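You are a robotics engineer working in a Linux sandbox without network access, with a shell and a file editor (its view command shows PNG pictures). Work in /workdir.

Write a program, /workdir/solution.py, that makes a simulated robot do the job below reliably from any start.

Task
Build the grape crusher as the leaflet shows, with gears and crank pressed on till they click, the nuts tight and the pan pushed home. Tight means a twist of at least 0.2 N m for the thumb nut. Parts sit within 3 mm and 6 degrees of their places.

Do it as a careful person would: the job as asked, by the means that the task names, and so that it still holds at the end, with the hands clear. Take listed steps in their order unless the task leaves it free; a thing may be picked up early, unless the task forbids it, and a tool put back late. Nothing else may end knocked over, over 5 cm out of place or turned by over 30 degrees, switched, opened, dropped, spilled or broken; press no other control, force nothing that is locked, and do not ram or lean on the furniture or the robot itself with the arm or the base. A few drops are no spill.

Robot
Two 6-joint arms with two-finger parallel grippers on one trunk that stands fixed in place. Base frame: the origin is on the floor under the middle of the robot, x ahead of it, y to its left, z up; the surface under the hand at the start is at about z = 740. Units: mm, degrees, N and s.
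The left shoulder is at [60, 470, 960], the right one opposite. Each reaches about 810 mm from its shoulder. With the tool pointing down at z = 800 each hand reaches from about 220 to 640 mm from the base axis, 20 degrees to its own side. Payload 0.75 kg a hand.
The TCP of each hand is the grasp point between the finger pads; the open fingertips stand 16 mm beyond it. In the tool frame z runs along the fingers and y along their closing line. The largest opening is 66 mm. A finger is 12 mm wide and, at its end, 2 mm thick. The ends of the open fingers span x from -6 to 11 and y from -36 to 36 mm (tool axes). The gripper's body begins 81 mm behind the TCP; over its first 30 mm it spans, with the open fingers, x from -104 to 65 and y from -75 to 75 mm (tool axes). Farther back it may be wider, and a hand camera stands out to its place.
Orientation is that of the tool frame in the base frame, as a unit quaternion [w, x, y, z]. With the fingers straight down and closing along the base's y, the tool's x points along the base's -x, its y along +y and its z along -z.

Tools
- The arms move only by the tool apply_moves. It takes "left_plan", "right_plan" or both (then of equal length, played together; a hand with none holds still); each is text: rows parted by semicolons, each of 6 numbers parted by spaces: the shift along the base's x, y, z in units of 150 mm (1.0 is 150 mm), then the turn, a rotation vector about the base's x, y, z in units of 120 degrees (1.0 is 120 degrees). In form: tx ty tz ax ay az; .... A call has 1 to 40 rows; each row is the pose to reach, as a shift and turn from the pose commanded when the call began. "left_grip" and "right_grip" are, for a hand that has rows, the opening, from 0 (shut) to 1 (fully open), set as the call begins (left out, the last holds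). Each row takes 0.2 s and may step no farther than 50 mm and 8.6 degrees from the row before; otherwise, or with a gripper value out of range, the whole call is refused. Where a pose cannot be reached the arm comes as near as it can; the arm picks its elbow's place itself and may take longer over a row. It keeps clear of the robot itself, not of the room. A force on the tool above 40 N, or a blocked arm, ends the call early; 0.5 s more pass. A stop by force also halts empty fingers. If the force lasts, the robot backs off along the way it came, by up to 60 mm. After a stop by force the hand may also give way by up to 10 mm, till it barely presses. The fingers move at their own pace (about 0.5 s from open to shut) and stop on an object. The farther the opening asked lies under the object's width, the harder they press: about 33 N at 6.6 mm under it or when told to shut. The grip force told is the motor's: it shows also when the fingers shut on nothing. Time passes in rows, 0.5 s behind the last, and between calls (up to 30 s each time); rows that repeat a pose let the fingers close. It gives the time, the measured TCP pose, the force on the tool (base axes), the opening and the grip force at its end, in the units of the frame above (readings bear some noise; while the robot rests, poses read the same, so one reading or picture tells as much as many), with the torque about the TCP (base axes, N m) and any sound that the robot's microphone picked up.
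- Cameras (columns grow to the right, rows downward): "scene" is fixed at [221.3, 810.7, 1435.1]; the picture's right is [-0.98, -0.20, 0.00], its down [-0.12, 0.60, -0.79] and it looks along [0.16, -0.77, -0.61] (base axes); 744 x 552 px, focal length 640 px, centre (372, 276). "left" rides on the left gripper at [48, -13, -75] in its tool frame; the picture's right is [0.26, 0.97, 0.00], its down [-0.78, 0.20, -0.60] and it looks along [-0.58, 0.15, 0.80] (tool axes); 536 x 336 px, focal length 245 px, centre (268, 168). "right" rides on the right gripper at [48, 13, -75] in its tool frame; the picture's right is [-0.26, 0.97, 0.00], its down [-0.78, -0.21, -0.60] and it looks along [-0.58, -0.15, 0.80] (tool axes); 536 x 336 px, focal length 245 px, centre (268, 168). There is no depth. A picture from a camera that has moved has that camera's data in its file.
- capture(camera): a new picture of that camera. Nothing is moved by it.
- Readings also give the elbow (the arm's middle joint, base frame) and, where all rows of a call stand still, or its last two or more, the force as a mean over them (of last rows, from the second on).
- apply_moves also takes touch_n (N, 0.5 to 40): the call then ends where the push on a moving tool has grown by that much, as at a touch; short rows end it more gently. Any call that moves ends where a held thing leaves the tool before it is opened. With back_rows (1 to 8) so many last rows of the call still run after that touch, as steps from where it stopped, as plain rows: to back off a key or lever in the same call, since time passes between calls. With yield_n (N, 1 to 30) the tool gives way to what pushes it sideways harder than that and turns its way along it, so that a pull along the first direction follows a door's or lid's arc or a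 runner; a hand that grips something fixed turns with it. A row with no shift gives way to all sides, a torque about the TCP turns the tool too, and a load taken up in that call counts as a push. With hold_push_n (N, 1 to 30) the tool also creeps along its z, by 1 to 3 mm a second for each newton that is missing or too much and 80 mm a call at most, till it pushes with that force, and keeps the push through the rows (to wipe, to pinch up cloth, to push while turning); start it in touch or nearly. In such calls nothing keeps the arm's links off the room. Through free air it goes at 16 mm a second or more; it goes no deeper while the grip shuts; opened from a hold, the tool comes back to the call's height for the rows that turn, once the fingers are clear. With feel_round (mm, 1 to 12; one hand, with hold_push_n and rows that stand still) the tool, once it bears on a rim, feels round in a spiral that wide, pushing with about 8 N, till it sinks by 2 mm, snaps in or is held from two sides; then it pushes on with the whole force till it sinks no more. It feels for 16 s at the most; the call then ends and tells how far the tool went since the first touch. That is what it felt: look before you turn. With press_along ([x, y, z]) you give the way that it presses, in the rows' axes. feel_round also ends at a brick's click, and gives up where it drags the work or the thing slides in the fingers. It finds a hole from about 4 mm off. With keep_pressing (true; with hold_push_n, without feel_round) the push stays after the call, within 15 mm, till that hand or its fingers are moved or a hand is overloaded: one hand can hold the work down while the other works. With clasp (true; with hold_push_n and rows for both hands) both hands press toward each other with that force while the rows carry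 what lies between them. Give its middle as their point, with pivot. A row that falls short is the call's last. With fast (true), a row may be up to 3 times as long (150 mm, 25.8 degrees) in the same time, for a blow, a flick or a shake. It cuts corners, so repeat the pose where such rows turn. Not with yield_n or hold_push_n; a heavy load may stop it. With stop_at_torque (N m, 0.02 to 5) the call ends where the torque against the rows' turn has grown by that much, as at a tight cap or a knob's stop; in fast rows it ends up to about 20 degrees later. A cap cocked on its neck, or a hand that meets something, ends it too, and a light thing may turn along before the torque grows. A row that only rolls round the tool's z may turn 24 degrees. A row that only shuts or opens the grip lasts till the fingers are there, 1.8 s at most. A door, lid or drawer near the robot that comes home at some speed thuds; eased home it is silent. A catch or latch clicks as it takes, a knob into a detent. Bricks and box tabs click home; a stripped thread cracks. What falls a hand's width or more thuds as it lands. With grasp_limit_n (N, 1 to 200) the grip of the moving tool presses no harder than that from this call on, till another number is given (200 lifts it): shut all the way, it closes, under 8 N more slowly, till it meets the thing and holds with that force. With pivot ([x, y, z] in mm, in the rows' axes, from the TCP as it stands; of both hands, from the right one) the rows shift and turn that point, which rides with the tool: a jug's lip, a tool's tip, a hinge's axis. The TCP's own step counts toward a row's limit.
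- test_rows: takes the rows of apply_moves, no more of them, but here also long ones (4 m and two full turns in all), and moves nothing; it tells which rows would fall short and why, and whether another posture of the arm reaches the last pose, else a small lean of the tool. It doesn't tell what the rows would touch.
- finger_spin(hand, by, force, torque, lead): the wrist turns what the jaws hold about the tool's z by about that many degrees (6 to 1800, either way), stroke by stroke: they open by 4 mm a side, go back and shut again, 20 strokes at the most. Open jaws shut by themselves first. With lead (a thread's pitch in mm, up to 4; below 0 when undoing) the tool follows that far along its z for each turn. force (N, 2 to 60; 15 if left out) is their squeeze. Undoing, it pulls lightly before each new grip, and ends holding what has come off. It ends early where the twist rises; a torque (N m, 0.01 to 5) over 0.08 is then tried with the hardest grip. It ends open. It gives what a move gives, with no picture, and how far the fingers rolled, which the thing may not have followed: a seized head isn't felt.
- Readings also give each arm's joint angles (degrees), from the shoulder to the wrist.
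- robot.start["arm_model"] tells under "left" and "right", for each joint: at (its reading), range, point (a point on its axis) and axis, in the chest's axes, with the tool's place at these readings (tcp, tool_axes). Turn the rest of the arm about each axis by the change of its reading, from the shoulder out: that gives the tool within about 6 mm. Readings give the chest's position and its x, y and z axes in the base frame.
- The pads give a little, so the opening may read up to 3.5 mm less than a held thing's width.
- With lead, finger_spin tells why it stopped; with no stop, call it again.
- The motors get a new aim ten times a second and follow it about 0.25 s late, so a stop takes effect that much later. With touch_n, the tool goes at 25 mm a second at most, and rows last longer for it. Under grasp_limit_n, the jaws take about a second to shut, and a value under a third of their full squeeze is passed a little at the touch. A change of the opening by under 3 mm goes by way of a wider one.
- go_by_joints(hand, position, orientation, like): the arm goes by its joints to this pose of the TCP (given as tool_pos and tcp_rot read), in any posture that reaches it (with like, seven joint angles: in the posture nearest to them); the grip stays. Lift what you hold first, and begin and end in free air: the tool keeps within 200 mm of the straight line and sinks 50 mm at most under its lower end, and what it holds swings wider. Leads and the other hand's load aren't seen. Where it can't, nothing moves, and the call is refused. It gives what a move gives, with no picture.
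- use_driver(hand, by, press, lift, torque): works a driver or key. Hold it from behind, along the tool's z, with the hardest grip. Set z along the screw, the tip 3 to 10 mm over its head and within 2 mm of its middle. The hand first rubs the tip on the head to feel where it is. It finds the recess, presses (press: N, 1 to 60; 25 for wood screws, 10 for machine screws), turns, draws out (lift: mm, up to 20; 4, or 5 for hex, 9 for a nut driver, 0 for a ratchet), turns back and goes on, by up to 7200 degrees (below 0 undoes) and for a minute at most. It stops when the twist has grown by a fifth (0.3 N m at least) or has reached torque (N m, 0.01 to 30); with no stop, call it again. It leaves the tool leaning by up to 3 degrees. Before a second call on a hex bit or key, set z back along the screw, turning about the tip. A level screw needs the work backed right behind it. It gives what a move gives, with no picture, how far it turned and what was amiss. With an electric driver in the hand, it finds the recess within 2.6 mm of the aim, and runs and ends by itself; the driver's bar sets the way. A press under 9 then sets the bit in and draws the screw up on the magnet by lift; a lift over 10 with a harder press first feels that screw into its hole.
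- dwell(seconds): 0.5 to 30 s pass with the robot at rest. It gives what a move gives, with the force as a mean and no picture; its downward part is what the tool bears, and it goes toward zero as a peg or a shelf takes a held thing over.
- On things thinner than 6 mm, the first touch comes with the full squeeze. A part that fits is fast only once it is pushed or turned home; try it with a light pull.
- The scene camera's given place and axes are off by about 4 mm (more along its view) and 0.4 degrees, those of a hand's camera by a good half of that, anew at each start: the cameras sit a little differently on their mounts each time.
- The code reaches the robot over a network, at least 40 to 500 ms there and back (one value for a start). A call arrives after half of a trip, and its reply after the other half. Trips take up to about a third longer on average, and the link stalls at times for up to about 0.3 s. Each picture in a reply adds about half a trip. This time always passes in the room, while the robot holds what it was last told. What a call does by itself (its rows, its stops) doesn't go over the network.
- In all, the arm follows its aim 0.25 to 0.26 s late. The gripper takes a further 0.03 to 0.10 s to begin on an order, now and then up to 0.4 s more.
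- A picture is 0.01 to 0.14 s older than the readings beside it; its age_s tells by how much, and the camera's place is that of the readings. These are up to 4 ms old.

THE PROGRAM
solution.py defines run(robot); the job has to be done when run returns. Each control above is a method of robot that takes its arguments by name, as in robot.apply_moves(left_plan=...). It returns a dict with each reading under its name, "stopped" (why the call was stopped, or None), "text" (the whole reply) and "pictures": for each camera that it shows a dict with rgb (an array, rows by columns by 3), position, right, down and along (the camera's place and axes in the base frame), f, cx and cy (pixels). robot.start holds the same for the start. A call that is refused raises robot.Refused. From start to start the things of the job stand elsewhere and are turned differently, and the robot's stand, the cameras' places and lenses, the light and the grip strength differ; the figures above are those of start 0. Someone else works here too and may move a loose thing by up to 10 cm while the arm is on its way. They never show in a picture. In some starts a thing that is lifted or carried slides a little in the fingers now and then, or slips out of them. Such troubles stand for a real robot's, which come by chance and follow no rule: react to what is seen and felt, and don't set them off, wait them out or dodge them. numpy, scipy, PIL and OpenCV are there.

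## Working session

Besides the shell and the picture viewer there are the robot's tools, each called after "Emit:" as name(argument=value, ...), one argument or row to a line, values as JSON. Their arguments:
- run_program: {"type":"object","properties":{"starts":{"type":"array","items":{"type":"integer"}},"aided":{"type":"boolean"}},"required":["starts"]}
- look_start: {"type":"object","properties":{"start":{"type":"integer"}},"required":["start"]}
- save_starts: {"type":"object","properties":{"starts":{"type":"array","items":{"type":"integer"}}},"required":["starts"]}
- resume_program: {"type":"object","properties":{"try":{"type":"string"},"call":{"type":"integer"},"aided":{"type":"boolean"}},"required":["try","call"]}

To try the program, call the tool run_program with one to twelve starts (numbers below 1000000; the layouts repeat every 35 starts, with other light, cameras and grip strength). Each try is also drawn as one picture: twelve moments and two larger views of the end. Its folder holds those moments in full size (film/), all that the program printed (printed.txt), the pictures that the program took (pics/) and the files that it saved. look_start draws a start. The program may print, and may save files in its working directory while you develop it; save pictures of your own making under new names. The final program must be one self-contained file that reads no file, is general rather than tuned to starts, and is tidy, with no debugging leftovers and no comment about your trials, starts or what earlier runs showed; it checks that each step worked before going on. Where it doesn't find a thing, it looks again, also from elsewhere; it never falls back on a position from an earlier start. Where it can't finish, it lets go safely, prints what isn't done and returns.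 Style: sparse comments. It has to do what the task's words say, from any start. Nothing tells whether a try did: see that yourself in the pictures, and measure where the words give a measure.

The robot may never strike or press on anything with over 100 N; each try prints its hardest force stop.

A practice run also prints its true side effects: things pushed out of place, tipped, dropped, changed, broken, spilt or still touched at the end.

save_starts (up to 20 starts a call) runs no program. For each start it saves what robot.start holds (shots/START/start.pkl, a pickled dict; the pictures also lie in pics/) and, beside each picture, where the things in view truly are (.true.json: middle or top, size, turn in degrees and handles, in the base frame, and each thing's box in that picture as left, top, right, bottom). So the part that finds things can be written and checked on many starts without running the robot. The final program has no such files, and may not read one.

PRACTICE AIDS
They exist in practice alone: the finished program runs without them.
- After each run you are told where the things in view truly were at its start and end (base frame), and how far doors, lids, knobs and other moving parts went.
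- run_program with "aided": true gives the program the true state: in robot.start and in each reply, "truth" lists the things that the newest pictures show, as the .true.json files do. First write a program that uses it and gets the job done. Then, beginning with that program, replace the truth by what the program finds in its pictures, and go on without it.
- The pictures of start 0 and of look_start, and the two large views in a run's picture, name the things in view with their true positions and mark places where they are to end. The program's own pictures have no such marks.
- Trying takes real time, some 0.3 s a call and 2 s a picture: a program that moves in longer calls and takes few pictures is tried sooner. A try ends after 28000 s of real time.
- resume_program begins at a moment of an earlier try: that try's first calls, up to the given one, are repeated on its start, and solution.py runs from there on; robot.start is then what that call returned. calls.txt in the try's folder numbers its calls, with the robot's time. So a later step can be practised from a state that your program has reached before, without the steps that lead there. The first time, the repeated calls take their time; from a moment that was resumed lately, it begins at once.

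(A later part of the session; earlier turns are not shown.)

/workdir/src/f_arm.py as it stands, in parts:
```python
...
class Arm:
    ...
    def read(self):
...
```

```bash
cd /workdir; cat src/j_plan.py src/k_hand.py
```

```text
# ---------------------------------------------------------------- grasps, and plans that chain them

STAND_OFF = 42.0
LANDMARKS = lattice([-56, 50], [-90, -45, 0, 45, 90], [10, 60, 115])


def fan(point, closing, approach, leans, depth, width, cost=0.0):
    """Grasps that close along one line, leaning about it, with the fingertips this far beyond a point."""
    grasps = []
    for lean, y in itertools.product(leans, (closing, -closing)):
        z = rot(closing, lean) @ approach
        R = np.array([np.cross(y, z), y, z]).T
        grasps.append((pose(R, point + z * depth - R @ TIP), width, cost))
    return grasps


def grasps_of(kind):
    o = np.zeros(3)
    if kind == 'block':
        return (fan(o, X, -Z, range(0, 181, 6), 4.5, 18) + fan(o, Y, -Z, range(0, 181, 15), 5, 27.8, 1.0)
                + fan(6 * Z, Y, -Z, range(30, 55, 6), 6, 27.8, 1.0) + fan(9.5 * Y, Z, X, range(0, 360, 15), 5, 16.6, 1.5))
    if kind == 'nut':
        return fan(2.5 * Z, Y, -Z, range(0, 181, 9), 4, 25.8)
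    if kind == 'bar':
        spots = [(y * Y + 4.75 * Z, abs(y) / 50) for y in (0, 20, -20, 44, -44, 60, -60)]
        return sum((fan(p, X, -Z, range(0, 66, 6), 4.5, 14, c) + fan(p, X, Z, range(0, 61, 15), 2.3, 14, c)
                    + fan(p, Z, X, range(-60, 61, 15), 4, 8.5, c) for p, c in spots), [])
    if kind.endswith('roller'):
        return sum((fan(x * X, Y, -Z, range(-50, 21, 10), 5, 39.2, abs(x) / 20) for x in (0, -12)), [])
    if kind.endswith('gear'):
        return [(G, w, 1.5 * (1 - G[0, 2])) for G, w, _ in fan(o, rot(X, 15) @ Y, rot(X, 15) @ -Z, range(-90, 1, 10), 3, 45.4)]
    if kind == 'crank':
        return [(pose(rot(X, a)) @ G, w, (a / 70) ** 2) for a in range(-48, 49, 12) for G, w, _ in fan(o, Y, -Z, range(-80, 1, 10), 5, 21.2)]
    if kind == 'pan':
        return fan(-62 * X, Y, -Z, range(-70, -9, 10), 4, 16) + sum((fan([-48.8, y, 12], X, -Z, range(-50, 51, 10), 7, 2, 0.5) for y in (-24, 24)), [])
    return (fan([0, 41, 36], unit([0, 46.1, -8.9]), -unit([0, 8.9, 46.1]), range(-60, 61, 10), 7, 1.7)
            + fan([44.1, 0, 36], unit([46.1, 0, -6.2]), -unit([6.2, 0, 46.1]), range(-60, 61, 10), 7, 1.7))


def spins(kind):
    """The turns that leave a part as it is."""
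    axis, step = {'nut': (Z, 15), 'pan': (Z, 360), 'crank': (Z, 360), 'short roller': (X, 6), 'long roller': (X, 6),
                  'yellow gear': (X, 30), 'red gear': (X, 30)}.get(kind, (Z, 180))
    return np.array([pose(rot(axis, a)) for a in range(0, 360, step)])


def usable(kind, G, width):
    """Whether a grasp leaves the rest of the hand clear of the part."""
    finger, body = HANDS['left']
    shape = SHAPES[kind]
    return apart(body, G, shape, np.eye(4), 9) > 8 and min(apart(finger, G @ L, shape, np.eye(4), 2) for L in jaws(width + 6)) > 1.5


class Station:
    """A pose at which a part may be taken or left; way leads out of it. A twisted grasp turns the part as it shuts."""

    def __init__(self, T, way, cost=0.0, role='table', twist=(0, 0, 0)):
        self.T, self.way, self.cost, self.role, self.twist = T, np.asarray(way, float), cost, role, np.asarray(twist, float)

    def tools(self, grasps, spins):
        T = self.T @ spins @ grasps[:, None]
        if self.twist.any():
            tips = T[..., :3, :3] @ TIP + T[..., :3, 3]
            T[..., :3, :3] = rmat(self.twist) @ T[..., :3, :3]
            T[..., :3, 3] = tips - T[..., :3, :3] @ TIP
        return T


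class Grasp:
    """The tool's pose at a station, and the pose of the part between its shut fingers."""

    def __init__(self, arm, T, width, station, part):
        self.arm, self.T, self.width, self.station, self.part = arm, T, width, station, part
        self.spare = 5 if station.role == 'goal' else 7 + 0.25 * norm(station.twist)


class Planner(Seeker):
    """Finds how to take a part and get it to a goal, setting it down or handing it over on the way if need be."""

    grasp_lists = {}

    def free_spots(self, thing, avoid=()):
        """Level places with room round them for a part, well spread."""
        size = max(thing.shape.radius * 0.75, 30)
        P = lattice(np.arange(-200, 160, 20), np.arange(-560, 500, 20), [0]) + self.frame.T[:3, 3]
        rims = np.array([self.ground(P + d) for d in ring(2, 0, min(thing.shape.radius, 62) + 6, 12)])
        P[:, 2] = rims[0] + 12
        others = [(t.shape, t.T) for t in self.things if t is not thing and t.state != 'held' and not t.kind.endswith('board')]
        posts = [(np.vstack(t.shape.solids[1:]), t.T) for t in self.things if t.kind.endswith('board')]
        room = np.min([shape.depth(put(inv(T), P)) for shape, T in others + list(avoid)], 0)
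        for V, T in posts:
            room = np.minimum(room, np.linalg.norm(put(T, V)[:, None, :2] - P[:, :2], axis=2).min(0))
        reach = np.min([np.linalg.norm(P - shoulder(h), axis=1) for h in SIDE], 0)
        keep = (np.ptp(rims, axis=0) == 0) & (room > size + 8) & (reach < 680) & (reach > 370) & (P[:, 0] - self.frame.T[0, 3] > size - 225)
        P, score, spots = P[keep], np.minimum(room[keep], size + 40) - 0.06 * np.linalg.norm(P[keep] - self.frame.T[:3, 3] + 130 * X, axis=1), []
        while len(P) and len(spots) < 14:
            spots.append(P[score.argmax()])
            far = np.linalg.norm(P - spots[-1], axis=1) > 55
            P, score = P[far], score[far]
        return spots

    def stopovers(self, thing, avoid=()):
        sides = SIDES_UP.get(thing.kind, [])[:4 if thing.kind == 'block' else 3 if thing.kind == 'nut' else 1]
        stations = [Station(self.laid(thing.shape, rot(Z, a) @ onto(up, Z), p), 25 * Z, 0.0 if up[2] > 0.9 else 1.5)
                    for p in self.free_spots(thing, avoid) for up, period in sides for a in range(0, period, 15 if up[2] > 0.9 else 30)]
        if thing.kind == 'bar':
            stations += [Station(pose(rot(Z, a) @ rot(X, b) @ rot(Y, c), [400, 0, 1010]), 0 * Z, 1.5, 'air')
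                         for a in range(0, 180, 30) for b in (-40, 0, 40, 90) for c in range(0, 360, 30)]
        return stations

    def reach_costs(self, h, T, way):
        """A quick price for tool poses, from the arm's posture and the table alone."""
        cost = np.full(T.shape[:-2], np.inf)
        body = HANDS[h][1]
        ok = (T[..., 2, 2] < 0.3) & (T[..., 2, :3] @ body.V[::3].T + T[..., 2, 3:] > TABLE + 8).all(-1)
        T = T[ok]
        back, out = T.copy(), T.copy()
        back[:, :3, 3] -= T[:, :3, 2] * STAND_OFF
        out[:, :3, 3] += way
        q = [self.cal.roughly(h, U) for U in (T, back, out)]
        swing = np.maximum(np.abs(q[1] - q[0]).max(1), np.abs(q[2] - q[0]).max(1))
        lean = 0.8 * (1 + T[:, 2, 2]) + 4 * np.minimum(T[:, 2, 0], 0) ** 2
        lean += 2 * np.maximum(1 - (q[0][:, 4] - 10) / 30, 0) ** 2
        cost[ok] = np.nan_to_num(strain(q[0]) + 0.5 * np.maximum(strain(q[1]), strain(q[2])) + (swing / 30) ** 4 + lean, nan=np.inf, posinf=np.inf)
        return cost

    def blindness(self, h, T):
        """A price for tool poses whose camera sees little of the frame."""
        C = T @ self.cal.mount(h)
        Q = (put(self.frame.T, LANDMARKS) - C[..., None, :3, 3]) @ C[..., :3, :3]
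        seen = (np.abs(Q[..., 0]) < Q[..., 2]) & (Q[..., 1] > -0.62 * Q[..., 2]) & (Q[..., 1] < 0.25 * Q[..., 2])
        return 3 * np.maximum(1 - seen.sum(-1) / 4, 0) ** 2

    def crowding(self, thing, grasp, others):
        """The price of how little room a grasp leaves at a station."""
        h, T, way, wide = grasp.arm.h, grasp.T, grasp.station.way, grasp.width + grasp.spare
        room = self.room(h, T, wide, others)
        if room > 0.7 and grasp.station.twist.any():
            room = min(room, self.room(h, T, wide + 4, [(thing.shape, thing.T)]) + 1, 2 + apart_all(thing.shape, shifted(grasp.part, 3 * Z), others, 6))
        if room > 0.7:
            near = min(self.room(h, shifted(T, -T[:3, 2] * d), wide, others) for d in (12, 26, STAND_OFF))
            room = min(room, near, *(self.room(h, shifted(T, way * share), grasp.width, others) for share in (0.5, 1)))
        if room > 0.7 and grasp.station.role == 'table':
            room = min(room, self.gap_to(thing.shape, shifted(grasp.part, 6 * Z), others, 6) * 2 - 3)
        return 1.5 * (1 - room / 8) ** 2 if room > 0.7 else np.inf

    def starts(self, thing, twisted):
        """Where a part is, and the twists that a grasp may have against it."""
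        twists = [0 * Z]
        if twisted and thing.state == 'loose' and not thing.anchor and thing.kind in ('block', 'bar', 'nut'):
            leans = [thing.T[:3, 1] * a for a in (0, -10, 10, -20, 20)] if thing.kind == 'bar' else [0 * Z]
            twists = [rvec(rot(Z, a) @ rmat(lean)) for a in (0, -12, 12, -24, 24) for lean in leans]
        return [Station(thing.T, thing.way, (norm(t) / 12) ** 2, 'start', t) for t in twists]

    def plan(self, thing, goals, stopovers=(), twisted=False):
        """The cheapest chain of grasps from where a part is to a goal, as (take, leave) pairs, and its price."""
        kind, arms = thing.kind, list(self.arms.values())
        if kind not in self.grasp_lists:
            self.grasp_lists[kind] = [g for g in grasps_of(kind) if usable(kind, *g[:2])]
        classes = [(arm, *g) for arm in arms for g in self.grasp_lists[kind]]
        holder = next((a for a in arms if a.held is thing), None)
        if holder:
            classes.append((holder, inv(holder.hold), holder.span, 0.0))
        starts = self.starts(thing, twisted)
        stations, S = starts + list(goals) + list(stopovers), spins(kind)
        G, hands = np.array([c[1] for c in classes]), np.array([c[0].h for c in classes])
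        table = np.empty((len(stations), len(classes), len(S)), np.float32)
        for (m, station), h in itertools.product(enumerate(stations), SIDE):
            T = station.tools(G[hands == h], S)
            table[m, hands == h] = self.reach_costs(h, T, station.way) + station.cost / 2
            if station.role == 'goal':
                table[m, hands == h] += self.blindness(h, at(*station.way) @ T)
        table += np.array([c[3] for c in classes])[:, None] / 2
        if holder:
            table[0], table[0, -1] = np.inf, 0
        air = np.array([s.role == 'air' for s in stations])
        others, checked = self.around(thing), {(0, len(classes) - 1, 0)} if holder else set()
        costs, other_hand = table.min(2), hands[:, None] != np.array(list(SIDE))
        for _ in range(4000):
            chain, price = cheapest(costs, len(starts), len(starts) + len(goals), air, other_hand, len(classes) - 1 if holder else None)
            if not chain:
                break
            steps, sound = [], True
            for m, k in chain:
                n = int(table[m, k].argmin())
                T = stations[m].tools(G[k:k + 1], S[n:n + 1])[0, 0]
                steps.append(Grasp(classes[k][0], T, classes[k][2], stations[m], T @ inv(G[k])))
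                if sound and (m, k, n) not in checked:
                    checked.add((m, k, n))
                    extra = self.crowding(thing, steps[-1], others)
                    table[m, k, n] += extra
                    costs[m, k], sound = table[m, k].min(), extra < 0.25
            for i in range(1, len(steps) - 1, 2):
                give, take = steps[i:i + 2]
                if sound and give.station.role == 'air' and not self.can_pass(give, take):
                    costs[chain[i + 1]], sound = np.inf, False
            if sound:
                return list(zip(steps[::2], steps[1::2])), price
        return None, np.inf

    def best_plan(self, thing, goals, avoid=()):
        legs, price = self.plan(thing, goals)
        if price > 5:
            legs, price = self.plan(thing, goals, (), True)
        if price > 7.5:
            legs, price = self.plan(thing, goals, self.stopovers(thing, avoid), True)
        return legs, price

    def can_pass(self, give, take):
        giver = self.hand_parts(give.arm.h, give.T, give.width + 12)
        return (norm(give.T[:3, 3] - take.T[:3, 3]) > 38 and angle(give.T[:3, 2], take.T[:3, 2]) > 70
                and min(self.room(take.arm.h, shifted(take.T, -take.T[:3, 2] * d), take.width + 14, giver, 14) for d in (0, STAND_OFF)) > 12)


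def cheapest(costs, starts, first, air, other_hand, held):
    """The best chain of (station, grasp), by up to three grasps. The stations are starts, goals and, from first on, stopovers.

    In the air a part can only pass from one hand to the other."""
    values, moves = [costs[starts:first].min(0)], []
    for _ in range(2 if len(costs) > first else 0):
        onward = costs[first:] + values[-1]
        if held is not None:
            onward[:, held] = np.inf
        by_hand = np.stack([np.where(air[first:, None] & ~other_hand[:, j], np.inf, onward) for j in (0, 1)])
        then, rest = by_hand.argmin(2), by_hand.min(2)
        mine = other_hand[:, 0].astype(int)
        total = costs[first:] + rest[mine].T + 3.0
        via = total.argmin(0)
        moves.append((first + via, then[mine, via]))
        values.append(total.min(0))
    totals = costs[:starts].min(0) + np.array(values)
    legs, k = np.unravel_index(totals.argmin(), totals.shape)
    price, chain = float(totals[legs, k]), [(costs[:starts, k].argmin(), k)]
    if not np.isfinite(price):
        return None, price
    for via, then in moves[:legs][::-1]:
        chain += [(via[k], k), (via[k], then[k])]
        k = then[k]
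    return chain + [(starts + costs[starts:first, k].argmin(), k)], price


# ---------------------------------------------------------------- taking, carrying and leaving parts

def pivoted(doubt, lever):
    """A pose covariance about a point, for a body whose origin lies at lever from it."""
    B = np.eye(6)
    B[3:, :3] = np.cross(np.eye(3), lever).T * math.pi / 180
    return B @ doubt @ B.T


class Handler(Planner):
    """Moves parts about, checking each grasp by the fingers' width and by sight."""

    def confirm(self, thing):
        """Makes sure of how a loose part lies; one that is not there is looked for."""
        if thing.kind in COUNT and not thing.sure:
            place = thing.T
            fit = self.inspect((thing.kind,), place, thing)
            if not fit:
                self.things.remove(thing)
                self.recover(place[:3, 3])
                raise Trouble('a %s was not where it had been seen' % thing.kind)
            thing.put_at(fit.T)
            thing.sure = True

    def lose(self, thing, where):
        self.things.remove(thing)
        self.lost_at = where[:3, 3]
        raise Trouble('a %s has gone astray' % thing.kind)

    def refit(self, thing, view):
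        """Corrects the pose of a part that a hand is over; False if it is not there."""
        fit = locate(view, thing.shape, thing.T, spread(1.5, 1.5), self.around(thing))
        if fit.support > 0.5 and fit.strain < 25:
            thing.put_at(fit.T, thing.anchor)
            return True
        return False

    def widest(self, arm, T, width, others):
        for extra in (22, 16, 12, 9, 7):
            if all(self.room(arm.h, shifted(T, -T[:3, 2] * d), min(width + extra, 66), others) > 2.5 for d in (0, 12, 26)):
                break
        return min(width + extra, 66)

    def take(self, thing, grasp):
        arm, G, twist = grasp.arm, inv(grasp.part) @ grasp.T, inv(thing.T) @ grasp.part
        self.travel(arm, shifted(grasp.T, -grasp.T[:3, 2] * STAND_OFF), self.widest(arm, grasp.T, grasp.width + grasp.spare - 7, self.around(thing)))
        thing.sure = False
        if not self.refit(thing, self.snap(arm)):
            raise Trouble('a %s has moved' % thing.kind)
        self.close_on(arm, thing, thing.T @ twist, G, grasp.width)
        self.lift(arm, thing.way)
        self.see_hold(arm, self.snap(arm))

    def close_on(self, arm, thing, part, G, width):
        T, arm.inside = part @ G, unit(thing.way)
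        stop = arm.follow(arm.line(shifted(T, -T[:3, 2] * 6))) or arm.shift(put(T, TIP), TIP, T[:3, 2])
        if stop:
            raise Trouble('the fingers met something beside a %s' % thing.kind)
        arm.settle(T, TIP, 0.7, T[:3, 2], 2)
        arm.grip(0)
        if not -4.5 < arm.width - width < 2.5:
            raise Trouble('the fingers did not close on a %s as they should' % thing.kind)
        arm.hold = inv(arm.T) @ part
        arm.hold[1, 3] -= put(arm.hold, put(G, TIP))[1]
        arm.held, arm.span, arm.clasp, thing.state = thing, width, arm.width, 'held'

    def hand_over(self, thing, give, take):
        giver, taker, G = give.arm, take.arm, inv(give.part) @ take.T
        self.travel(giver, give.T)
        self.see_hold(giver, self.snap(giver))
        part = giver.T @ giver.hold
        self.route(taker, taker.joints(part @ G @ at(0, 0, -STAND_OFF)), take.width + 28)
        view, hand = self.snap(taker, False), self.hand_parts(giver.h, giver.T, giver.width)
        fit = locate(view, thing.shape, part, spread(1.2, 2.5), hand)
        say('    pass', float(fit.support), int(fit.size), gap(fit.T, part))
        self.close_on(taker, thing, fit.T if fit.support > 0.5 and fit.strain < 25 else part, G, take.width)
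        giver.grip(giver.span + 22)
        giver.held = taker.inside = None
        self.draw_back(giver)
        self.see_hold(taker, self.snap(taker))

    def lift(self, arm, way):
        stop = arm.follow(arm.line(shifted(arm.T, way)))
        arm.inside = None
        if stop:
            raise Trouble('a %s did not come away: %s' % (arm.held.kind, stop))

    def see_hold(self, arm, view):
        """Finds how a part lies between the fingers, in which it may have turned or slid."""
        thing, tool, others = arm.held, arm.T, self.around()
        T, pad, R = tool @ arm.hold, put(tool, TIP - 4 * Z), tool[:3, :3]
        doubt = pivoted(spread([2, 5, 2], [2.5, 0.4, 2.5], R), T[:3, 3] - pad)
        fit = Fit(thing.shape, [view], T, doubt, (5, 4, 3, 2, 1.4, 1, 0.8, 0.8), others, True)
        if fit.support < 0.7:
            steps = np.arange(-9, 9.1, 1.5)
            guesses = rank(thing.shape, [view], [about(pad, rot(R[:, 1], a)) @ T for a in range(-45, 46, 3)], lattice(steps, [0], steps) @ R.T, 3, others, True)
            fits = [Fit(thing.shape, [view], U, doubt, (5, 4, 3, 2, 1.4, 1, 0.8, 0.8), others, True) for U in guesses[:4]]
            fit = max(fits + [fit], key=lambda f: f.support + 0.08 * (f is fit))
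        if fit.support < 0.45 or arm.width < arm.clasp - 5:
            arm.held = None
            self.lose(thing, tool)
        arm.hold = inv(tool) @ fit.T
        return fit

    def let_go(self, arm, T, state, anchor=None):
        """Opens the fingers and draws them back, leaving the part at T."""
        thing = arm.held
        arm.grip(self.widest(arm, arm.T, arm.span, self.around()))
        arm.held, thing.state = None, state
        thing.put_at(T, anchor)
        self.draw_back(arm)

    def draw_back(self, arm, way=None):
        way = -arm.T[:3, 2] * STAND_OFF if way is None else way
        arm.follow(arm.line(shifted(arm.T, way)), free=False)
        arm.inside = None

    def set_down(self, thing, leave):
        arm = leave.arm
        self.travel(arm, shifted(leave.T, 25 * Z))
        self.see_hold(arm, self.snap(arm))
        T = leave.part @ inv(arm.hold)
        if norm(gap(T, leave.T)[:3]) > 6:
            return
        arm.inside = Z
        if arm.follow(arm.line(shifted(T, 6 * Z))) or arm.shift(put(T, TIP) - 0.5 * Z, TIP, free=False):
            self.lift(arm, 25 * Z)
        self.let_go(arm, self.laid(thing.shape, leave.part[:3, :3], put(arm.T @ arm.hold, thing.shape.mid)), 'loose')
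        thing.way, thing.sure = 25 * Z, self.refit(thing, self.snap(arm))

    def fetch(self, thing, goals, avoid=()):
        """Gets a part into a hand that can leave it at one of the goals, and returns how."""
        for _ in range(9):
            if thing.state != 'held':
                self.confirm(thing)
            legs, _ = self.best_plan(thing, goals, avoid)
            if not legs:
                raise Trouble('no grasp gets a %s to its place' % thing.kind)
            take, leave = legs[0]
            if thing.state != 'held':
                self.take(thing, take)
            elif len(legs) == 1:
                return leave
            elif leave.station.role == 'air':
                self.hand_over(thing, leave, legs[1][0])
            else:
                self.set_down(thing, leave)
        raise Trouble('a %s does not get into a fit grasp' % thing.kind)

    def put_aside(self, thing, avoid=()):
        for _ in range(3):
            self.set_down(thing, self.fetch(thing, [s for s in self.stopovers(thing, avoid) if s.role == 'table'], avoid))
            if thing.state != 'held':
                return
        raise Trouble('a %s cannot be set down' % thing.kind)

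    def regain(self):
        """After a trouble, gets the hands into free air and finds what has gone astray."""
        for arm in self.arms.values():
            if arm.inside is not None and arm.held:
                self.lift(arm, 30 * arm.inside)
            elif arm.inside is not None:
                arm.grip(min(max(arm.opening, arm.width + 8), 66))
                self.draw_back(arm)
            if arm.held:
                self.see_hold(arm, self.snap(arm))
        self.recover(self.lost_at)
```

```bash
cd /workdir; cat src/l_fit.py src/m_build.py; cat src/x_dev.py src/t8.py
```

```text
# ---------------------------------------------------------------- putting parts in

POKES = np.array([leaning(a, tilt, roll) for tilt in range(0, 81, 10) for a in (range(-180, 180, 15) if tilt else (0,)) for roll in range(0, 360, 30)])


def untried(tried, way):
    """The likeliest place of a hole, across a way, after it was missed at some places."""
    P = lattice(*[np.arange(-3, 3.1, 0.2)] * 2, [0]) @ onto(Z, way).T
    apart = np.linalg.norm(P[:, None] - np.reshape(tried, (-1, 3)), axis=2)
    weight = (1 + (P * P).sum(1) / 1.5) ** -2.5 * (1 - 0.8 * np.exp(-(apart / 0.8) ** 4)).prod(1)
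    return P[(np.exp(-((P[:, None] - P) ** 2).sum(2) / 0.5) @ weight).argmax()]


class Fitter(Handler):
    """Lines parts up with the frame by sight and pushes them home. Places are in the frame's coordinates."""

    def frame_in(self, view, hidden=()):
        """The frame's pose as a view has it."""
        T, doubt = self.cal.expect(view, 'frame')
        doubt = doubt + pivoted(spread(0.25, 0.8), T[:3, 3] - put(T, 110 * Z))
        fit = locate(view, FRAME, T, doubt, self.around(self.frame) + list(hidden))
        return fit.T if fit.support > 0.5 else T

    def sight(self, arm):
        """Where the frame is, and how the part lies in the hand, from one picture."""
        view = self.snap(arm)
        self.see_hold(arm, view)
        return self.frame_in(view, [(arm.held.shape, arm.T @ arm.hold)])

    def line_up(self, arm, goal, point, way, turn):
        """Brings the held part to a pose; one point of the tool matters most, and along a way it matters least."""
        T = goal @ inv(arm.hold)
        for n in range(4):
            if n and norm(gap(T, arm.T)[:3]) < turn:
                break
            behind = shifted(T, -5 * way)
            if arm.follow(arm.line(behind) + arm.line(shifted(T, -0.7 * way), start=behind), 15):
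                raise Trouble('a %s met something on its way' % arm.held.kind)
        arm.settle(T, point, 0.55, way, 4, 9)

    def seat(self, arm, local, lead, way, depth, turn=1.3, short=1.0):
        """Slides the held part along a way to a pose from where it could first touch; where it sticks, it is tried beside."""
        F, tried, out = self.sight(arm), [], depth
        arm.inside = -F[:3, :3] @ way
        if arm.follow(arm.line(F @ shifted(local, -way * (depth + 6)) @ inv(arm.hold))):
            raise Trouble('a %s met something on its way' % arm.held.kind)
        F = self.sight(arm)
        for _ in range(14):
            aside, point, ahead = untried(tried, way), put(arm.hold, lead), F[:3, :3] @ way
            self.line_up(arm, F @ shifted(local, aside - way * (out + 2.5)), point, ahead, turn)
            say('    peck from', gap(inv(F) @ arm.T @ arm.hold, local), 'aside', aside)
            left = arm.slide(F @ shifted(local, aside) @ inv(arm.hold), point, ahead, 0.7 * short)
            miss = put(inv(F) @ arm.T, point) - put(local, lead)
            F = self.sight(arm)
            off = gap(inv(F) @ arm.T @ arm.hold, local)
            say('    peck to', miss, 'left', float(left), 'seen', off, arm.force)
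            if left < short + 0.5 and -off[3:] @ way < short + 1.5 and norm(off[:3]) < 3 + 3 * turn:
                return F
            stuck = min(max(left, -off[3:] @ way), depth)
            tried, out = (tried if abs(stuck - out) < 3 else []) + [miss - way * (miss @ way)], stuck
            arm.follow(arm.line(shifted(arm.T, -ahead * (out + 3 - left))), 15, free=False)
        raise Trouble('a %s does not go in' % arm.held.kind)

    def found_at(self, thing, views, home, way, span, tilts=(0,)):
        """A part's pose in the frame by some pictures, if it is near its place or up to span along the way out of it."""
        F, others = self.frame_in(views[-1], [(thing.shape, thing.T)]), self.around(thing)
        turns = [rmat(onto(Z, way) @ t) for t in lattice(tilts, tilts, [0])]
        guesses = [F @ pose(R @ home[:3, :3], home[:3, 3] + way * d) for d in np.arange(0, span + 1, 2) for R in turns]
        guesses = rank(thing.shape, views, guesses, np.zeros((1, 3)), 2, others)[:3] + [F @ home]
        fit = max((Fit(thing.shape, views, T, spread(2, 1.0), others=others) for T in guesses), key=lambda f: f.support)
        say('    found', thing.kind, float(fit.support), int(fit.size), gap(inv(F) @ fit.T, home))
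        return inv(F) @ fit.T if fit.support > 0.5 else None

    def in_place(self, thing, view, home, way, span, within=2.0):
        """Whether a part is seen in its place. A doubtful sight is checked from elsewhere; a part that is gone counts as lost."""
        def near(local):
            return local is not None and norm(gap(local, home)[3:]) < within and norm(gap(local, home)[:3]) < (5 if thing.shape.radius < 40 else 3)

        found, views = self.found_at(thing, [view], home, way, span), []
        while not near(found) and len(views) < 2:
            point = put(self.frame.T @ home, thing.shape.mid) + self.frame.T[:3, :3] @ way * 8
            views.append(self.look_at(point, NEAR.get(thing.kind, 200), None, views + [view], [thing], 50 if way[2] else 35))
            self.refresh(*views)
            found = self.found_at(thing, views, home, way, span, (0, -7, 7, -16, 16) if len(views) > 1 else (0,))
        if found is None:
            self.lose(thing, thing.T)
        thing.local, thing.state = found, 'built' if near(found) else 'loose'
        thing.way, thing.sure = self.frame.T[:3, :3] @ way * max(span + 6 - gap(found, home)[3:] @ way, 8), True
        return near(found)

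    def poke(self, points, way, distance, force, thing):
        """Pushes a part along with the shut fingertips, till one of these points of it is where it belongs."""
        F, others, options = self.frame.T, self.around(thing), []
        way = F[:3, :3] @ way
        tips = np.vstack([put(L, FINGER.solids[0][:4]) for L in jaws(0)])
        weights = np.exp(POKES.transpose(0, 2, 1) @ way @ tips.T)
        touch = weights @ tips / weights.sum(1, keepdims=True)
        for arm, (k, point) in itertools.product(self.arms.values(), enumerate(points)):
            T = np.array([pose(R, put(F, point) - R @ p) for R, p in zip(POKES, touch)])
            cost = self.reach_costs(arm.h, T, -way * (distance + 12)) + (np.degrees(np.arccos(POKES[:, :, 2] @ way)) / 45) ** 2
            options += [(c + 0.2 * k + 0.3 * (np.abs(arm.q - PARKED).max() < 8), arm, U, p) for c, U, p in zip(cost, T, touch) if np.isfinite(c)]
        best = (np.inf,)
        for cost, arm, T, tip in sorted(options, key=lambda o: o[0]):
            if cost < best[0]:
                before, room = shifted(T, -way * (distance + 4)), self.room(arm.h, T, 0, others)
                if room > 0.5:
                    room = min(room, self.room(arm.h, before, 0, others), self.room(arm.h, before, 0, [(thing.shape, thing.T)]) + 3)
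                best = min(best, (cost + 4 * (1 - room / 8) ** 2 if room > 0.5 else np.inf, arm, T, tip, room), key=lambda b: b[0])
        if not np.isfinite(best[0]):
            raise Trouble('no finger can push a %s' % thing.kind)
        _, arm, T, tip, room = best
        say('    poke plan', arm.h, float(best[0]), float(room), T[:3, 2], put(inv(F) @ T, tip))
        self.travel(arm, shifted(T, -way * (distance + 8) - T[:3, 2] * 15), 0)
        seen = self.frame_in(self.snap(arm))
        T, arm.inside = seen @ inv(F) @ T, -way
        arm.follow(arm.line(shifted(T, -way * (distance + 6))))
        arm.settle(shifted(T, -way * (distance + 3)), tip, 0.8, way, 2)
        if distance > 30:
            arm.follow(arm.line(shifted(T, -way * 8), 5), 10, free=False)
        arm.slide(shifted(T, way * 2), tip, way)
        arm.push(force * way, tip, way)
        short = (put(T, tip) - put(arm.T, tip)) @ way
        say('    poke', arm.h, put(inv(seen) @ arm.T, tip), arm.force, float(short))
        self.draw_back(arm, -way * min(distance + 6, 24) - arm.T[:3, 2] * 25)
        return arm

    def goal(self, local, way, cost=0.0):
        return Station(self.frame.T @ local, self.frame.T[:3, :3] @ way, cost, 'goal')

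    def offer(self, thing, goals, farther=10 * Z):
        """Brings a part near the way in to one of its goals; returns the arm and the goal in the frame's coordinates."""
        F = self.frame.T
        leave = self.fetch(thing, goals)
        self.travel(leave.arm, shifted(leave.T, leave.station.way + farther))
        return leave.arm, inv(F) @ leave.part

    def leave_at(self, arm, local):
        self.let_go(arm, self.frame.T @ local, 'built', 'frame')
        return self.snap(arm)


# ---------------------------------------------------------------- screwing

def round_nut(centre, azimuth, tilt, roll):
    R = leaning(azimuth, tilt, roll)
    return pose(R, centre + 2.5 * Z + 4 * R[:, 2] - R @ TIP)


class Screwer(Fitter):
    """Turns a nut down its stud in strokes of the whole hand about the stud."""

    def stroke(self, nut):
        """The arm, the azimuths, the tilt and the roll of the best clockwise stroke round a nut."""
        centre, others, options = put(self.frame.T, [*nut.local[:2, 3], 135]), self.around(nut), []
        azimuths = np.arange(360, -360, -6)
        for arm, tilt, roll in itertools.product(self.arms.values(), range(0, 65, 8), (0, 180)):
            T = np.array([round_nut(centre, a, tilt, roll) for a in azimuths[:60]])
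            q, high = (self.cal.roughly(arm.h, at(0, 0, z) @ T) for z in (0, 10))
            cost = np.maximum(strain(q), strain(high)) + 2 * np.maximum(1 - (q[:, 4] - 10) / 30, 0) ** 2
            room = np.array([self.room(arm.h, U, 38, others, 6) if c < 2 else 0 for U, c in zip(T, cost)])
            q, cost, room = np.tile(q, (2, 1)), np.tile(cost, 2), np.tile(room, 2)
            for first in range(60):
                last = first
                while last - first < 34 and room[last] > 2 and room[last + 1] > 2 and np.abs(q[last + 1] - q[last]).max() < 16:
                    last += 1
                    seconds = 4 + (last - first) * 0.3
                    price = seconds / (last - first) + 0.3 * cost[first:last + 1].max() + 0.05 * (6 - room[first:last + 1].min())
                    options.append((price, arm, azimuths[first:last + 1], tilt, roll))
        for _, arm, turns, tilt, roll in sorted(options, key=lambda o: o[0]):
            T = round_nut(centre + 8 * Z, turns[len(turns) // 2], tilt, roll)
            if np.isfinite(strain(self.cal.roughly(arm.h, T @ at(0, 0, -STAND_OFF)))) and self.room(arm.h, T @ at(0, 0, -20), 38, others) > 2:
                return arm, turns, tilt, roll
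        raise Trouble('no hand can turn a nut')

    def screw(self, nut):
        """Turns a nut till it takes a twist well over what is asked."""
        arm, azimuths, tilt, roll = self.stroke(nut)
        say('    stroke', arm.h, azimuths[0], azimuths[-1], tilt, roll)
        middle, place, turned, tight = len(azimuths) // 2, nut.local[:3, 3].copy(), 0, False

        def tool(azimuth):
            return round_nut(put(F, place), azimuth, tilt, roll)

        def arc(*turns):
            return [arm.joints(tool(a)) for a in turns]

        def azimuth_now():
            return min(np.linspace(azimuths[0], azimuths[-1], 200), key=lambda a: -np.trace(leaning(a, tilt, roll).T @ arm.T[:3, :3]))

        F = self.frame.T
        self.travel(arm, tool(azimuths[middle]) @ at(0, 0, -STAND_OFF), 38)
        F, arm.inside, now = self.frame_in(self.snap(arm)), Z, azimuths[middle]
        arm.follow(arm.line(tool(now)))
            if arm.follow(arc(now, *azimuths[azimuths > now][::-1])):
                raise Trouble('the fingers met something beside a nut')
            if n % max(1, 40 // len(azimuths)) == 0:
                view = self.snap(arm, False)
                F, found = self.frame_in(view, [(nut.shape, nut.T)]), self.found_at(nut, [view], at(*place[:2], 133), Z, 12)
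                place[2] = place[2] if found is None else np.clip(found[2, 3], 133, 146)
                nut.local = at(*place)
            arm.settle(tool(azimuths[0]), TIP, 1.6, Z, 2, 9)
            arm.grip(0)
            if not 21 < arm.width < 28:
                raise Trouble('the fingers did not close on a nut as they should')
            press = -Z * (7 if place[2] > 139 else 2)
            stop = arm.follow(arc(*azimuths[1:]), force=press, free=False, stop_at_torque=0.25)
            now = azimuth_now()
            say('    turn', n, float(place[2]), 'w', arm.width, 'to', float(now), 'tip', put(inv(F) @ arm.T, TIP) - place, arm.force, arm.torque, (stop or '')[:60], truth(self, 'nut'))
            if stop or arm.torque[2] > 0.25:
                arm.send(arm.rows([arm.joints(about(put(F, place), rot(Z, -5)) @ arm.T) - arm.band(arm.q)[0]], 2) + [], free=False)
                arm.grip(0, 3)
                tight = arm.torque[2] > 0.32 and place[2] < 139.5
                say('    test', arm.force, arm.torque, arm.width, tight)
            turned += azimuths[0] - now
            arm.relax()
            arm.grip(38)
            if tight or turned > 14 * 360 or n > 300:
                break
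        if abs(now - azimuths[middle]) > 12:
            arm.follow(arc(*np.linspace(now, azimuths[middle], 2 + int(abs(now - azimuths[middle]) / 6))))
        self.draw_back(arm)
        say('    screwed', tight, float(turned))
        if not tight:
            raise Trouble('a nut does not get tight')
        return self.snap(arm)


# ---------------------------------------------------------------- the leaflet's steps

class Builder(Screwer):
    def pick(self, kind, goals):
        """The part of a kind that is easiest to get to its goal; one that is held or already at the frame comes first."""
        things = [t for t in self.things if t.kind == kind and t.state != 'built']
        things = [t for t in things if t.state == 'held' or t.anchor == 'frame'] or things
        if not things:
            raise Trouble('a %s is not found' % kind)
        if len(things) > 1:
            things.sort(key=lambda t: min(self.plan(t, goals)[1], 12) + norm(t.T[:3, 3] - goals[0].T[:3, 3]) / 300 + 4 * t.failures)
        things[0].failures += 1
        return things[0]

    def clear_way(self, zone, *kept):
        """Moves the loose parts out of a box in front of the frame."""
        zone = Shape([zone], 30), self.frame.T
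        for thing in self.things:
            if thing.state != 'fixed' and thing.kind in COUNT and thing not in kept and (thing.state == 'held' or apart(thing.shape, thing.T, *zone, 1) < 1):
                self.put_aside(thing, [zone])

    def press_home(self, thing, view, home, way, span, points):
        """Checks a part that has been let go, and pushes it on while it stands out."""
        for force in (4, 7, None):
            if self.in_place(thing, view, home, way, span):
                return
            off = gap(thing.local, home)
            if not force or off[3:] @ way < 1.5 or norm(off[:3]) > 12:
                raise Trouble('a %s does not sit right' % thing.kind)
            view = self.snap(self.poke(points, -way, off[3:] @ way + 2, force, thing))

    def put_pan(self):
        pan, home, handle = self.pick('pan', []), at(-6, 0, 30.6), [[-79.6, 0, 31]]
        if pan.anchor != 'frame' or pan.state == 'held':
            if pan.state != 'held':
                self.clear_way(box(-205, -56, -62, 62, 0, 80), pan)
            arm, local = self.offer(pan, [self.goal(pose(rot(Y, 2), [-60, 0, 33.5]), -54 * X)], 16 * Z - 6 * X)
            self.seat(arm, local, 50 * X, X, 46, short=4)
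            arm.shift(arm.T[:3, 3] - 3 * Z, free=False)
            self.let_go(arm, self.frame.T @ at(-60, 0, 30.6), 'loose', 'frame')
        view = self.snap(self.poke(handle, X, -6 - pan.local[0, 3], 4, pan))
        pan.local = home
        self.press_home(pan, view, home, -X, 56, handle)

    def put_block(self, x, y):
        home = at(x, y, 95.3)
        goals = [self.goal(home, 34 * Z), self.goal(shifted(home, 23.5 * Z), 12 * Z, 3)]
        block = self.pick('block', goals)
        arm, local = self.offer(block, goals)
        self.seat(arm, local, -8 * Z, -Z, 123.3 - local[2, 3], short=1.5)
        home = pose(local[:3, :3], home[:3, 3])
        points = [[x + dx, y + dy, 94.4] for dx in (-2, -5, -7.5) for dy in (0, 2.5, -2.5)]
        self.press_home(block, self.leave_at(arm, home), home, Z, 28, points)

    def put_roller(self, kind, y):
        roller = self.pick(kind, [])
        arm, local = self.offer(roller, [self.goal(at(0, y, 99.5 + d), (38 - d) * Z, d / 5) for d in (0, 3, 6, 9, 12)], 6 * Z)
        self.seat(arm, local, np.zeros(3), -Z, 130 - local[2, 3], short=2)
        home = pose(local[:3, :3], [0, y, 99.5])
        self.press_home(roller, self.leave_at(arm, home), home, Z, 30, [[0, y, 119]])

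    def put_bar(self, x):
        goals = [self.goal(pose(rot(Y, -r), [x, 0, 114.5 + r / 8]), 34 * Z, r / 2) for r in (0, 4, 8)]
        bar = self.pick('bar', goals)
        arm, local = self.offer(bar, goals)
        self.seat(arm, local, np.zeros(3), -Z, 27, turn=0.45, short=1.5)
        home = pose(rot(Z, 0 if local[0, 0] > 0 else 180), [x, 0, 114.5])
        self.press_home(bar, self.leave_at(arm, home), home, Z, 30, [[x, y, 123.5] for y in (0, 15, -15)])

    def press_on(self, thing, goals, lead, depth):
        """Slides a gear or the crank on its shaft and presses till it clicks."""
        arm, local = self.offer(thing, goals, -8 * X)
        clicks = self.link.clicks
        F = self.seat(arm, local, lead * X, X, depth, short=4)
        for force in (5, 8, 11):
            if self.link.clicks == clicks:
                arm.push(force * (F[:3, 0] - 0.25 * Z), put(arm.hold, lead * X), F[:3, 0])
                say('    push', force, gap(inv(F) @ arm.T @ arm.hold, local), arm.force, self.link.clicks - clicks)
        arm.relax()
        self.cal.loosen('frame', 2, 1)
        if self.link.clicks == clicks:
            raise Trouble('the %s does not click' % thing.kind)
        view = self.leave_at(arm, local)
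        found = self.found_at(thing, [view], local, -X, depth)
        thing.local = local if found is None else found

    def put_gear(self, kind, y):
        mate = [t.local for t in self.things if t.kind.endswith('gear') and t.state == 'built']
        phases = [15 - math.degrees(math.atan2(mate[0][2, 1], mate[0][1, 1]))] if mate else range(0, 30, 6)
        depth = 10 if y > 0 else 30.2
        self.press_on(self.pick(kind, []), [self.goal(pose(rot(X, a), [-65.7, y, 99.5]), -(depth + 7) * X) for a in phases], 5, depth)

    def put_hopper(self):
        hopper = self.pick('hopper', [])
        arm, local = self.offer(hopper, [self.goal(at(0, 0, 123.5), 26 * Z)])
        self.seat(arm, local, np.zeros(3), -Z, 18.5, turn=0.45, short=1.5)
        self.press_home(hopper, self.leave_at(arm, local), local, Z, 20, [[0, y, 125.2] for y in (65, -65)])

    def put_nut(self, x, y):
        nut = next((t for t in self.things if t.kind == 'nut' and t.state == 'built' and norm(t.local[:2, 3] - [x, y]) < 9), None)
        if not nut:
            goals = [self.goal(at(x, y, 142.5), 16 * Z)]
            nut = self.pick('nut', goals)
            arm, local = self.offer(nut, goals)
            self.seat(arm, local, -8 * Z, -Z, 7.5, short=2)
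            self.leave_at(arm, at(x, y, 142))
        view = self.screw(nut)
        self.found_at(nut, [view], at(x, y, 133), Z, 12)

    def put_crank(self):
        goals = [self.goal(pose(rot(X, a), [-80.3, -21, 99.5]), -27 * X, (a / 60) ** 2) for a in range(-48, 49, 12)]
        self.press_on(self.pick('crank', []), goals, 9, 19.4)

    def steps(self):
        return ([('pan', self.put_pan)]
                + [('block%d' % n, lambda p=p: self.put_block(*p)) for n, p in enumerate(itertools.product((50, -50), (21, -21)))]
                + [('short', lambda: self.put_roller('short roller', 21)), ('long', lambda: self.put_roller('long roller', -21))]
                + [('bar0', lambda: self.put_bar(50)), ('bar1', lambda: self.put_bar(-50))]
                + [('yellow', lambda: self.put_gear('yellow gear', 21)), ('red', lambda: self.put_gear('red gear', -21))]
                + [('hopper', self.put_hopper)] + [('nut%d' % n, lambda p=p: self.put_nut(*p)) for n, p in enumerate(STUDS)] + [('crank', self.put_crank)])

import pickle, time as _time
_LOG = open('log.txt', 'w')
def say(*a):
    _LOG.write(' '.join(np.array2string(np.asarray(x), precision=2, suppress_small=True) if isinstance(x, np.ndarray) else '%.2f' % x if isinstance(x, float) else str(x) for x in a) + '\n'); _LOG.flush()
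_N = [0]
TRUTH = {}
_snap, _call = Bench.view_of, Link.call
def _view_of(self, arm, picture):
    v = _snap(self, arm, picture); v.n = _N[0]; _N[0] += 1
    pickle.dump(dict(pic={k: picture[k] for k in ('position', 'right', 'down', 'along', 'f', 'cx', 'cy')}, rgb=cv2.imencode('.png', v.rgb[..., ::-1])[1], hand=arm.h, q=arm.q, width=arm.width, x=self.cal.x.copy(), base=dict(self.cal.base),
        things=[(t.kind, t.state, t.T) for t in self.things], hold=(arm.held.kind, arm.hold) if arm.held else None, time=self.link.last['time'], truth=self.link.truth), open('v%03d.pkl' % v.n, 'wb'))
    say('  view', v.n, arm.h, 't', float(self.link.last['time']), 'call', self.link.n)
    return v
Bench.view_of = _view_of
Link.n, Link.truth = 0, None
def _linkcall(self, name, **k):
    r = _call(self, name, **k); self.n += 1
    if 'truth' in r: self.truth = r['truth']
    if r.get('stopped'): say('  STOP', name, r['stopped'][:150])
    for line in r['text'].split('\n'):
        if 'out of reach' in line or line.startswith('heard'): say('  TEXT', self.n, line[:250])
    return r
Link.call = _linkcall
_add = Calibration.add
def _caladd(self, view, name, fit):
    T = self.expect(view, name)[0]; _add(self, view, name, fit)
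    say('    cal', name, 'sup', float(fit.support), 'size', int(fit.size), 'strain', float(fit.strain), gap(fit.T, T))
Calibration.add = _caladd

def _trace(cls, name, show=None):
    f = getattr(cls, name)
    def g(self, *a, **k):
        t0 = _time.time()
        try: r = f(self, *a, **k)
        except Trouble as e:
            say('  !', name, e); raise
        if show: say(' ', name, *show(self, r, *a), '(%.1fs cpu-wall)' % (_time.time() - t0) if _time.time() - t0 > 3 and name == 'best_plan' else '')
        return r
    setattr(cls, name, g)
def _leg(g): return '%s:%s/w%d/l%d' % (g.station.role, g.arm.h[0], g.width, angle(g.T[:3, 2], -Z)) + '/tw%d' % norm(g.station.twist) * bool(g.station.twist.any())
_trace(Planner, 'best_plan', lambda s, r, t, *a: (t.kind, t.state, t.T[:3, 3], float(r[1]), [(_leg(a), _leg(b)) for a, b in r[0] or []]))
_trace(Seeker, 'inspect', lambda s, r, k, T, *a: (k, T[:3, 3], '->', *((r.kind, r.T[:3, 3], r.T[2, :3], float(r.merit), float(r.support)) if r else ())))
_trace(Handler, 'close_on', lambda s, r, arm, t, P, G, w: (t.kind, 'width', arm.width, 'of', w, 'miss', gap(arm.T, P @ G)[3:]))

_see = Handler.see_hold
def _see_hold(self, arm, view):
    H = arm.hold
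    try: fit = _see(self, arm, view)
    except Trouble as e:
        say('  ! see_hold', e); raise
    say('    hold', arm.held.kind, 'sup', float(fit.support), 'size', int(fit.size), 'change', gap(arm.hold, H), 'width', arm.width) if fit.support < 0.65 or np.abs(gap(arm.hold, H)).max() > 1.3 else 0; return fit
Handler.see_hold = _see_hold
_fin = Fitter.frame_in
def _frame_in(self, view, *a):
    F = _fin(self, view, *a); say('    frame', gap(F, self.frame.T)) if np.abs(gap(F, self.frame.T)).max() > 1.5 or np.abs(gap(F, self.frame.T)).max() < 1e-6 else 0; return F
Fitter.frame_in = _frame_in
for _n in ('set_down', 'regain', 'hand_over'): _trace(Handler, _n, lambda s, r, *a: ('done t', float(s.link.last['time'])))
def checkpoint(b, name):
    say('== checkpoint', name, 'call', b.link.n, 't', float(b.link.last['time']))
    st = dict(prior=b.cal.prior, cal=(b.cal.x, b.cal.cov, b.cal.seen, b.cal.base), wood=b.wood, wall=b.wall, n=b.link.n,
              things=[{k: v for k, v in t.__dict__.items() if k not in ('cal', 'shape')} for t in b.things],
              arms={h: {k: (b.things.index(v) if k == 'held' and v else v) for k, v in a.__dict__.items() if k not in ('cal', 'link', 'dice')} for h, a in b.arms.items()})
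    pickle.dump(st, open('ck_%s.pkl' % name, 'wb'))
    pickle.dump(st['cal'], open('cal.pkl', 'wb'))
def restore(b, st):
    b.cal.x, b.cal.cov, b.cal.seen, b.cal.base = st['cal']; b.wood, b.wall, b.views = st['wood'], st['wall'], []
    b.cal.prior = st.get('prior', b.cal.prior)
    for d in st['things']:
        t = b.add(d['kind'], {**SHAPES, **FIXTURES, 'leaflet': LEAFLET}[d['kind']], d['local']); t.__dict__.update(d)
    b.frame = [t for t in b.things if t.kind == 'frame'][0]
    for h, d in st['arms'].items():
        b.arms[h].__dict__.update(d)
        if d['held'] is not None: b.arms[h].held = b.things[d['held']]
        b.arms[h].read()
    b.link.n, b.stocked = st['n'], True
#--
_MOVES = open('moves.pkl', 'wb')
_send = Arm.send
def _armsend(self, aims, grip=None, free=True, **k):
    q0, a0, band = self.q.copy(), self.aim.copy(), self.band(self.q)
    r = _send(self, aims, grip, free, **k)
    pickle.dump(dict(h=self.h, q0=q0, a0=a0, q=self.q, aim=self.aim, aims=aims, F=self.force, M=self.torque, free=free, k=k, stop=r, held=self.held and self.held.kind, band=band, n=self.link.n, adrift=self.adrift, width=self.width), _MOVES); _MOVES.flush()
    return r
Arm.send = _armsend
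def truth(b, name):
    return [(t['centre'], t['yaw'], t.get('tilt')) for t in b.link.truth or [] if name in t['name'] and norm(np.array(t['centre'][:2]) - b.frame.T[:2, 3]) < 150]
def resumed(robot):
    import base64
    b = Builder(robot); restore(b, pickle.loads(base64.b64decode(STATE))); return b

def run(robot):
    import traceback
    b = Builder(robot)
    if 'STATE' in globals():
        import base64; restore(b, pickle.loads(base64.b64decode(STATE)))
    else:
        b.take_stock()
        checkpoint(b, 'stock')
    steps = b.steps()
    names = [n for n, _ in steps]
    for name, step in steps[names.index(AFTER) + 1 if globals().get('AFTER') in names else 0:]:
        if name in globals().get('SKIP', ()): continue
        for k in range(4):
            try:
                if k: b.regain()
                step(); break
            except Trouble as e:
                say('TROUBLE', name, e)
            except Exception:
                say('CRASH', traceback.format_exc()); return
        else:
            say('GAVE UP', name); return
        checkpoint(b, name)
        if name == globals().get('UNTIL'): return
```

```bash
cd /workdir; python - <<'P'
import os,glob,re,collections
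B=collections.defaultdict(list)
for d in sorted(glob.glob('runs/0*_start*')):
    n=d.split('/')[1][:3]
    c=os.path.join(d,'calls.txt')
    if not os.path.exists(c): continue
    lines=open(c).read().strip().split('\n')
    B[n].append((d,len(lines),lines[-1][:60],os.path.getmtime(c)))
import time
for n,v in list(B.items())[-14:]:
    print(n,len(v),[ (x[1], re.findall(r'[\d.]+',x[2])[:3]) for x in v][:4], time.strftime('%H:%M',time.gmtime(min(x[3] for x in v))), time.strftime('%H:%M',time.gmtime(max(x[3] for x in v))))
P
ls runs/033_start14 | grep -v '^v' | head -30; head -5 runs/033_start14/calls.txt | cut -c1-200; ls runs/033_start14/pics | wc -l; ls -la --time-style=full-iso runs/033_start14/ck_* | awk '{print $7,$9}'; grep -h "checkpoint\|TROUBLE\|GAVE\|CRASH" runs/033_start14/log.txt
```

```text
020 6 [(105, ['105', '210.4']), (69, ['69', '143.7']), (115, ['115', '247.7']), (148, ['148', '377.8'])] 00:00 00:00
021 6 [(132, ['132', '276.0']), (430, ['430', '943.7']), (174, ['174', '362.1']), (194, ['194', '505.7'])] 00:00 00:00
022 2 [(1, ['1', '0.8']), (1, ['1', '0.9'])] 00:00 00:00
023 2 [(100, ['100', '166.9']), (101, ['101', '188.0'])] 00:00 00:00
024 1 [(103, ['103', '236.3'])] 00:00 00:00
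025 3 [(80, ['80', '238.9']), (48, ['48', '129.4']), (49, ['49', '131.6'])] 00:00 00:00
026 1 [(353, ['353', '860.4'])] 00:00 00:00
027 1 [(157, ['157', '413.6'])] 00:00 00:00
028 1 [(783, ['783', '1265.0'])] 00:00 00:00
029 1 [(65, ['65', '76.0'])] 00:00 00:00
030 1 [(106, ['106', '112.7'])] 00:00 00:00
031 1 [(76, ['76', '121.3'])] 00:00 00:00
032 1 [(82, ['82', '102.4'])] 00:00 00:00
033 4 [(244, ['244', '468.3']), (450, ['450', '683.6']), (648, ['648', '1517.3']), (626, ['626', '1062.0'])] 00:00 00:00
cal.pkl
calls.txt
ck_block0.pkl
ck_block1.pkl
ck_block2.pkl
ck_block3.pkl
ck_long.pkl
ck_pan.pkl
ck_short.pkl
ck_stock.pkl
film
film.png
log.txt
moves.pkl
pics
printed.txt
solution.py
1 0.9 s go_by_joints
2 1.8 s go_by_joints
3 5.9 s apply_moves
4 9.0 s apply_moves
5 9.1 s capture
204
01:37:41.076683717 runs/033_start14/ck_block0.pkl
01:40:17.340153445 runs/033_start14/ck_block1.pkl
01:41:58.535992268 runs/033_start14/ck_block2.pkl
01:42:59.961404851 runs/033_start14/ck_block3.pkl
01:45:17.020040812 runs/033_start14/ck_long.pkl
01:36:00.484096997 runs/033_start14/ck_pan.pkl
01:44:24.848692957 runs/033_start14/ck_short.pkl
01:34:02.486842769 runs/033_start14/ck_stock.pkl
== checkpoint stock call 43 t 90.90
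== checkpoint pan call 90 t 177.90
== checkpoint block0 call 120 t 229.30
TROUBLE block1 a pose is out of reach
== checkpoint block1 call 166 t 318.60
== checkpoint block2 call 203 t 381.90
== checkpoint block3 call 233 t 419.80
== checkpoint short call 270 t 471.90
== checkpoint long call 294 t 504.30
TROUBLE bar0 a bar does not go in
TROUBLE bar0 the right arm was stopped on its way: stopped in row 6 (right hand): the force on the tool passed its limit at 40 N (the readings are from after the stop); the commanded pose is now the measured one
TROUBLE bar0 the right arm was stopped on its way: stopped in row 6 (right hand): the force on the tool passed its limit at 40 N (the readings are from after the stop); the commanded pose is now the measured one
TROUBLE bar0 the right arm was stopped on its way: stopped in row 7 (right hand): the force on the tool passed its limit at 40 N (the readings are from after the stop); the commanded pose is now the measured one
GAVE UP bar0
```

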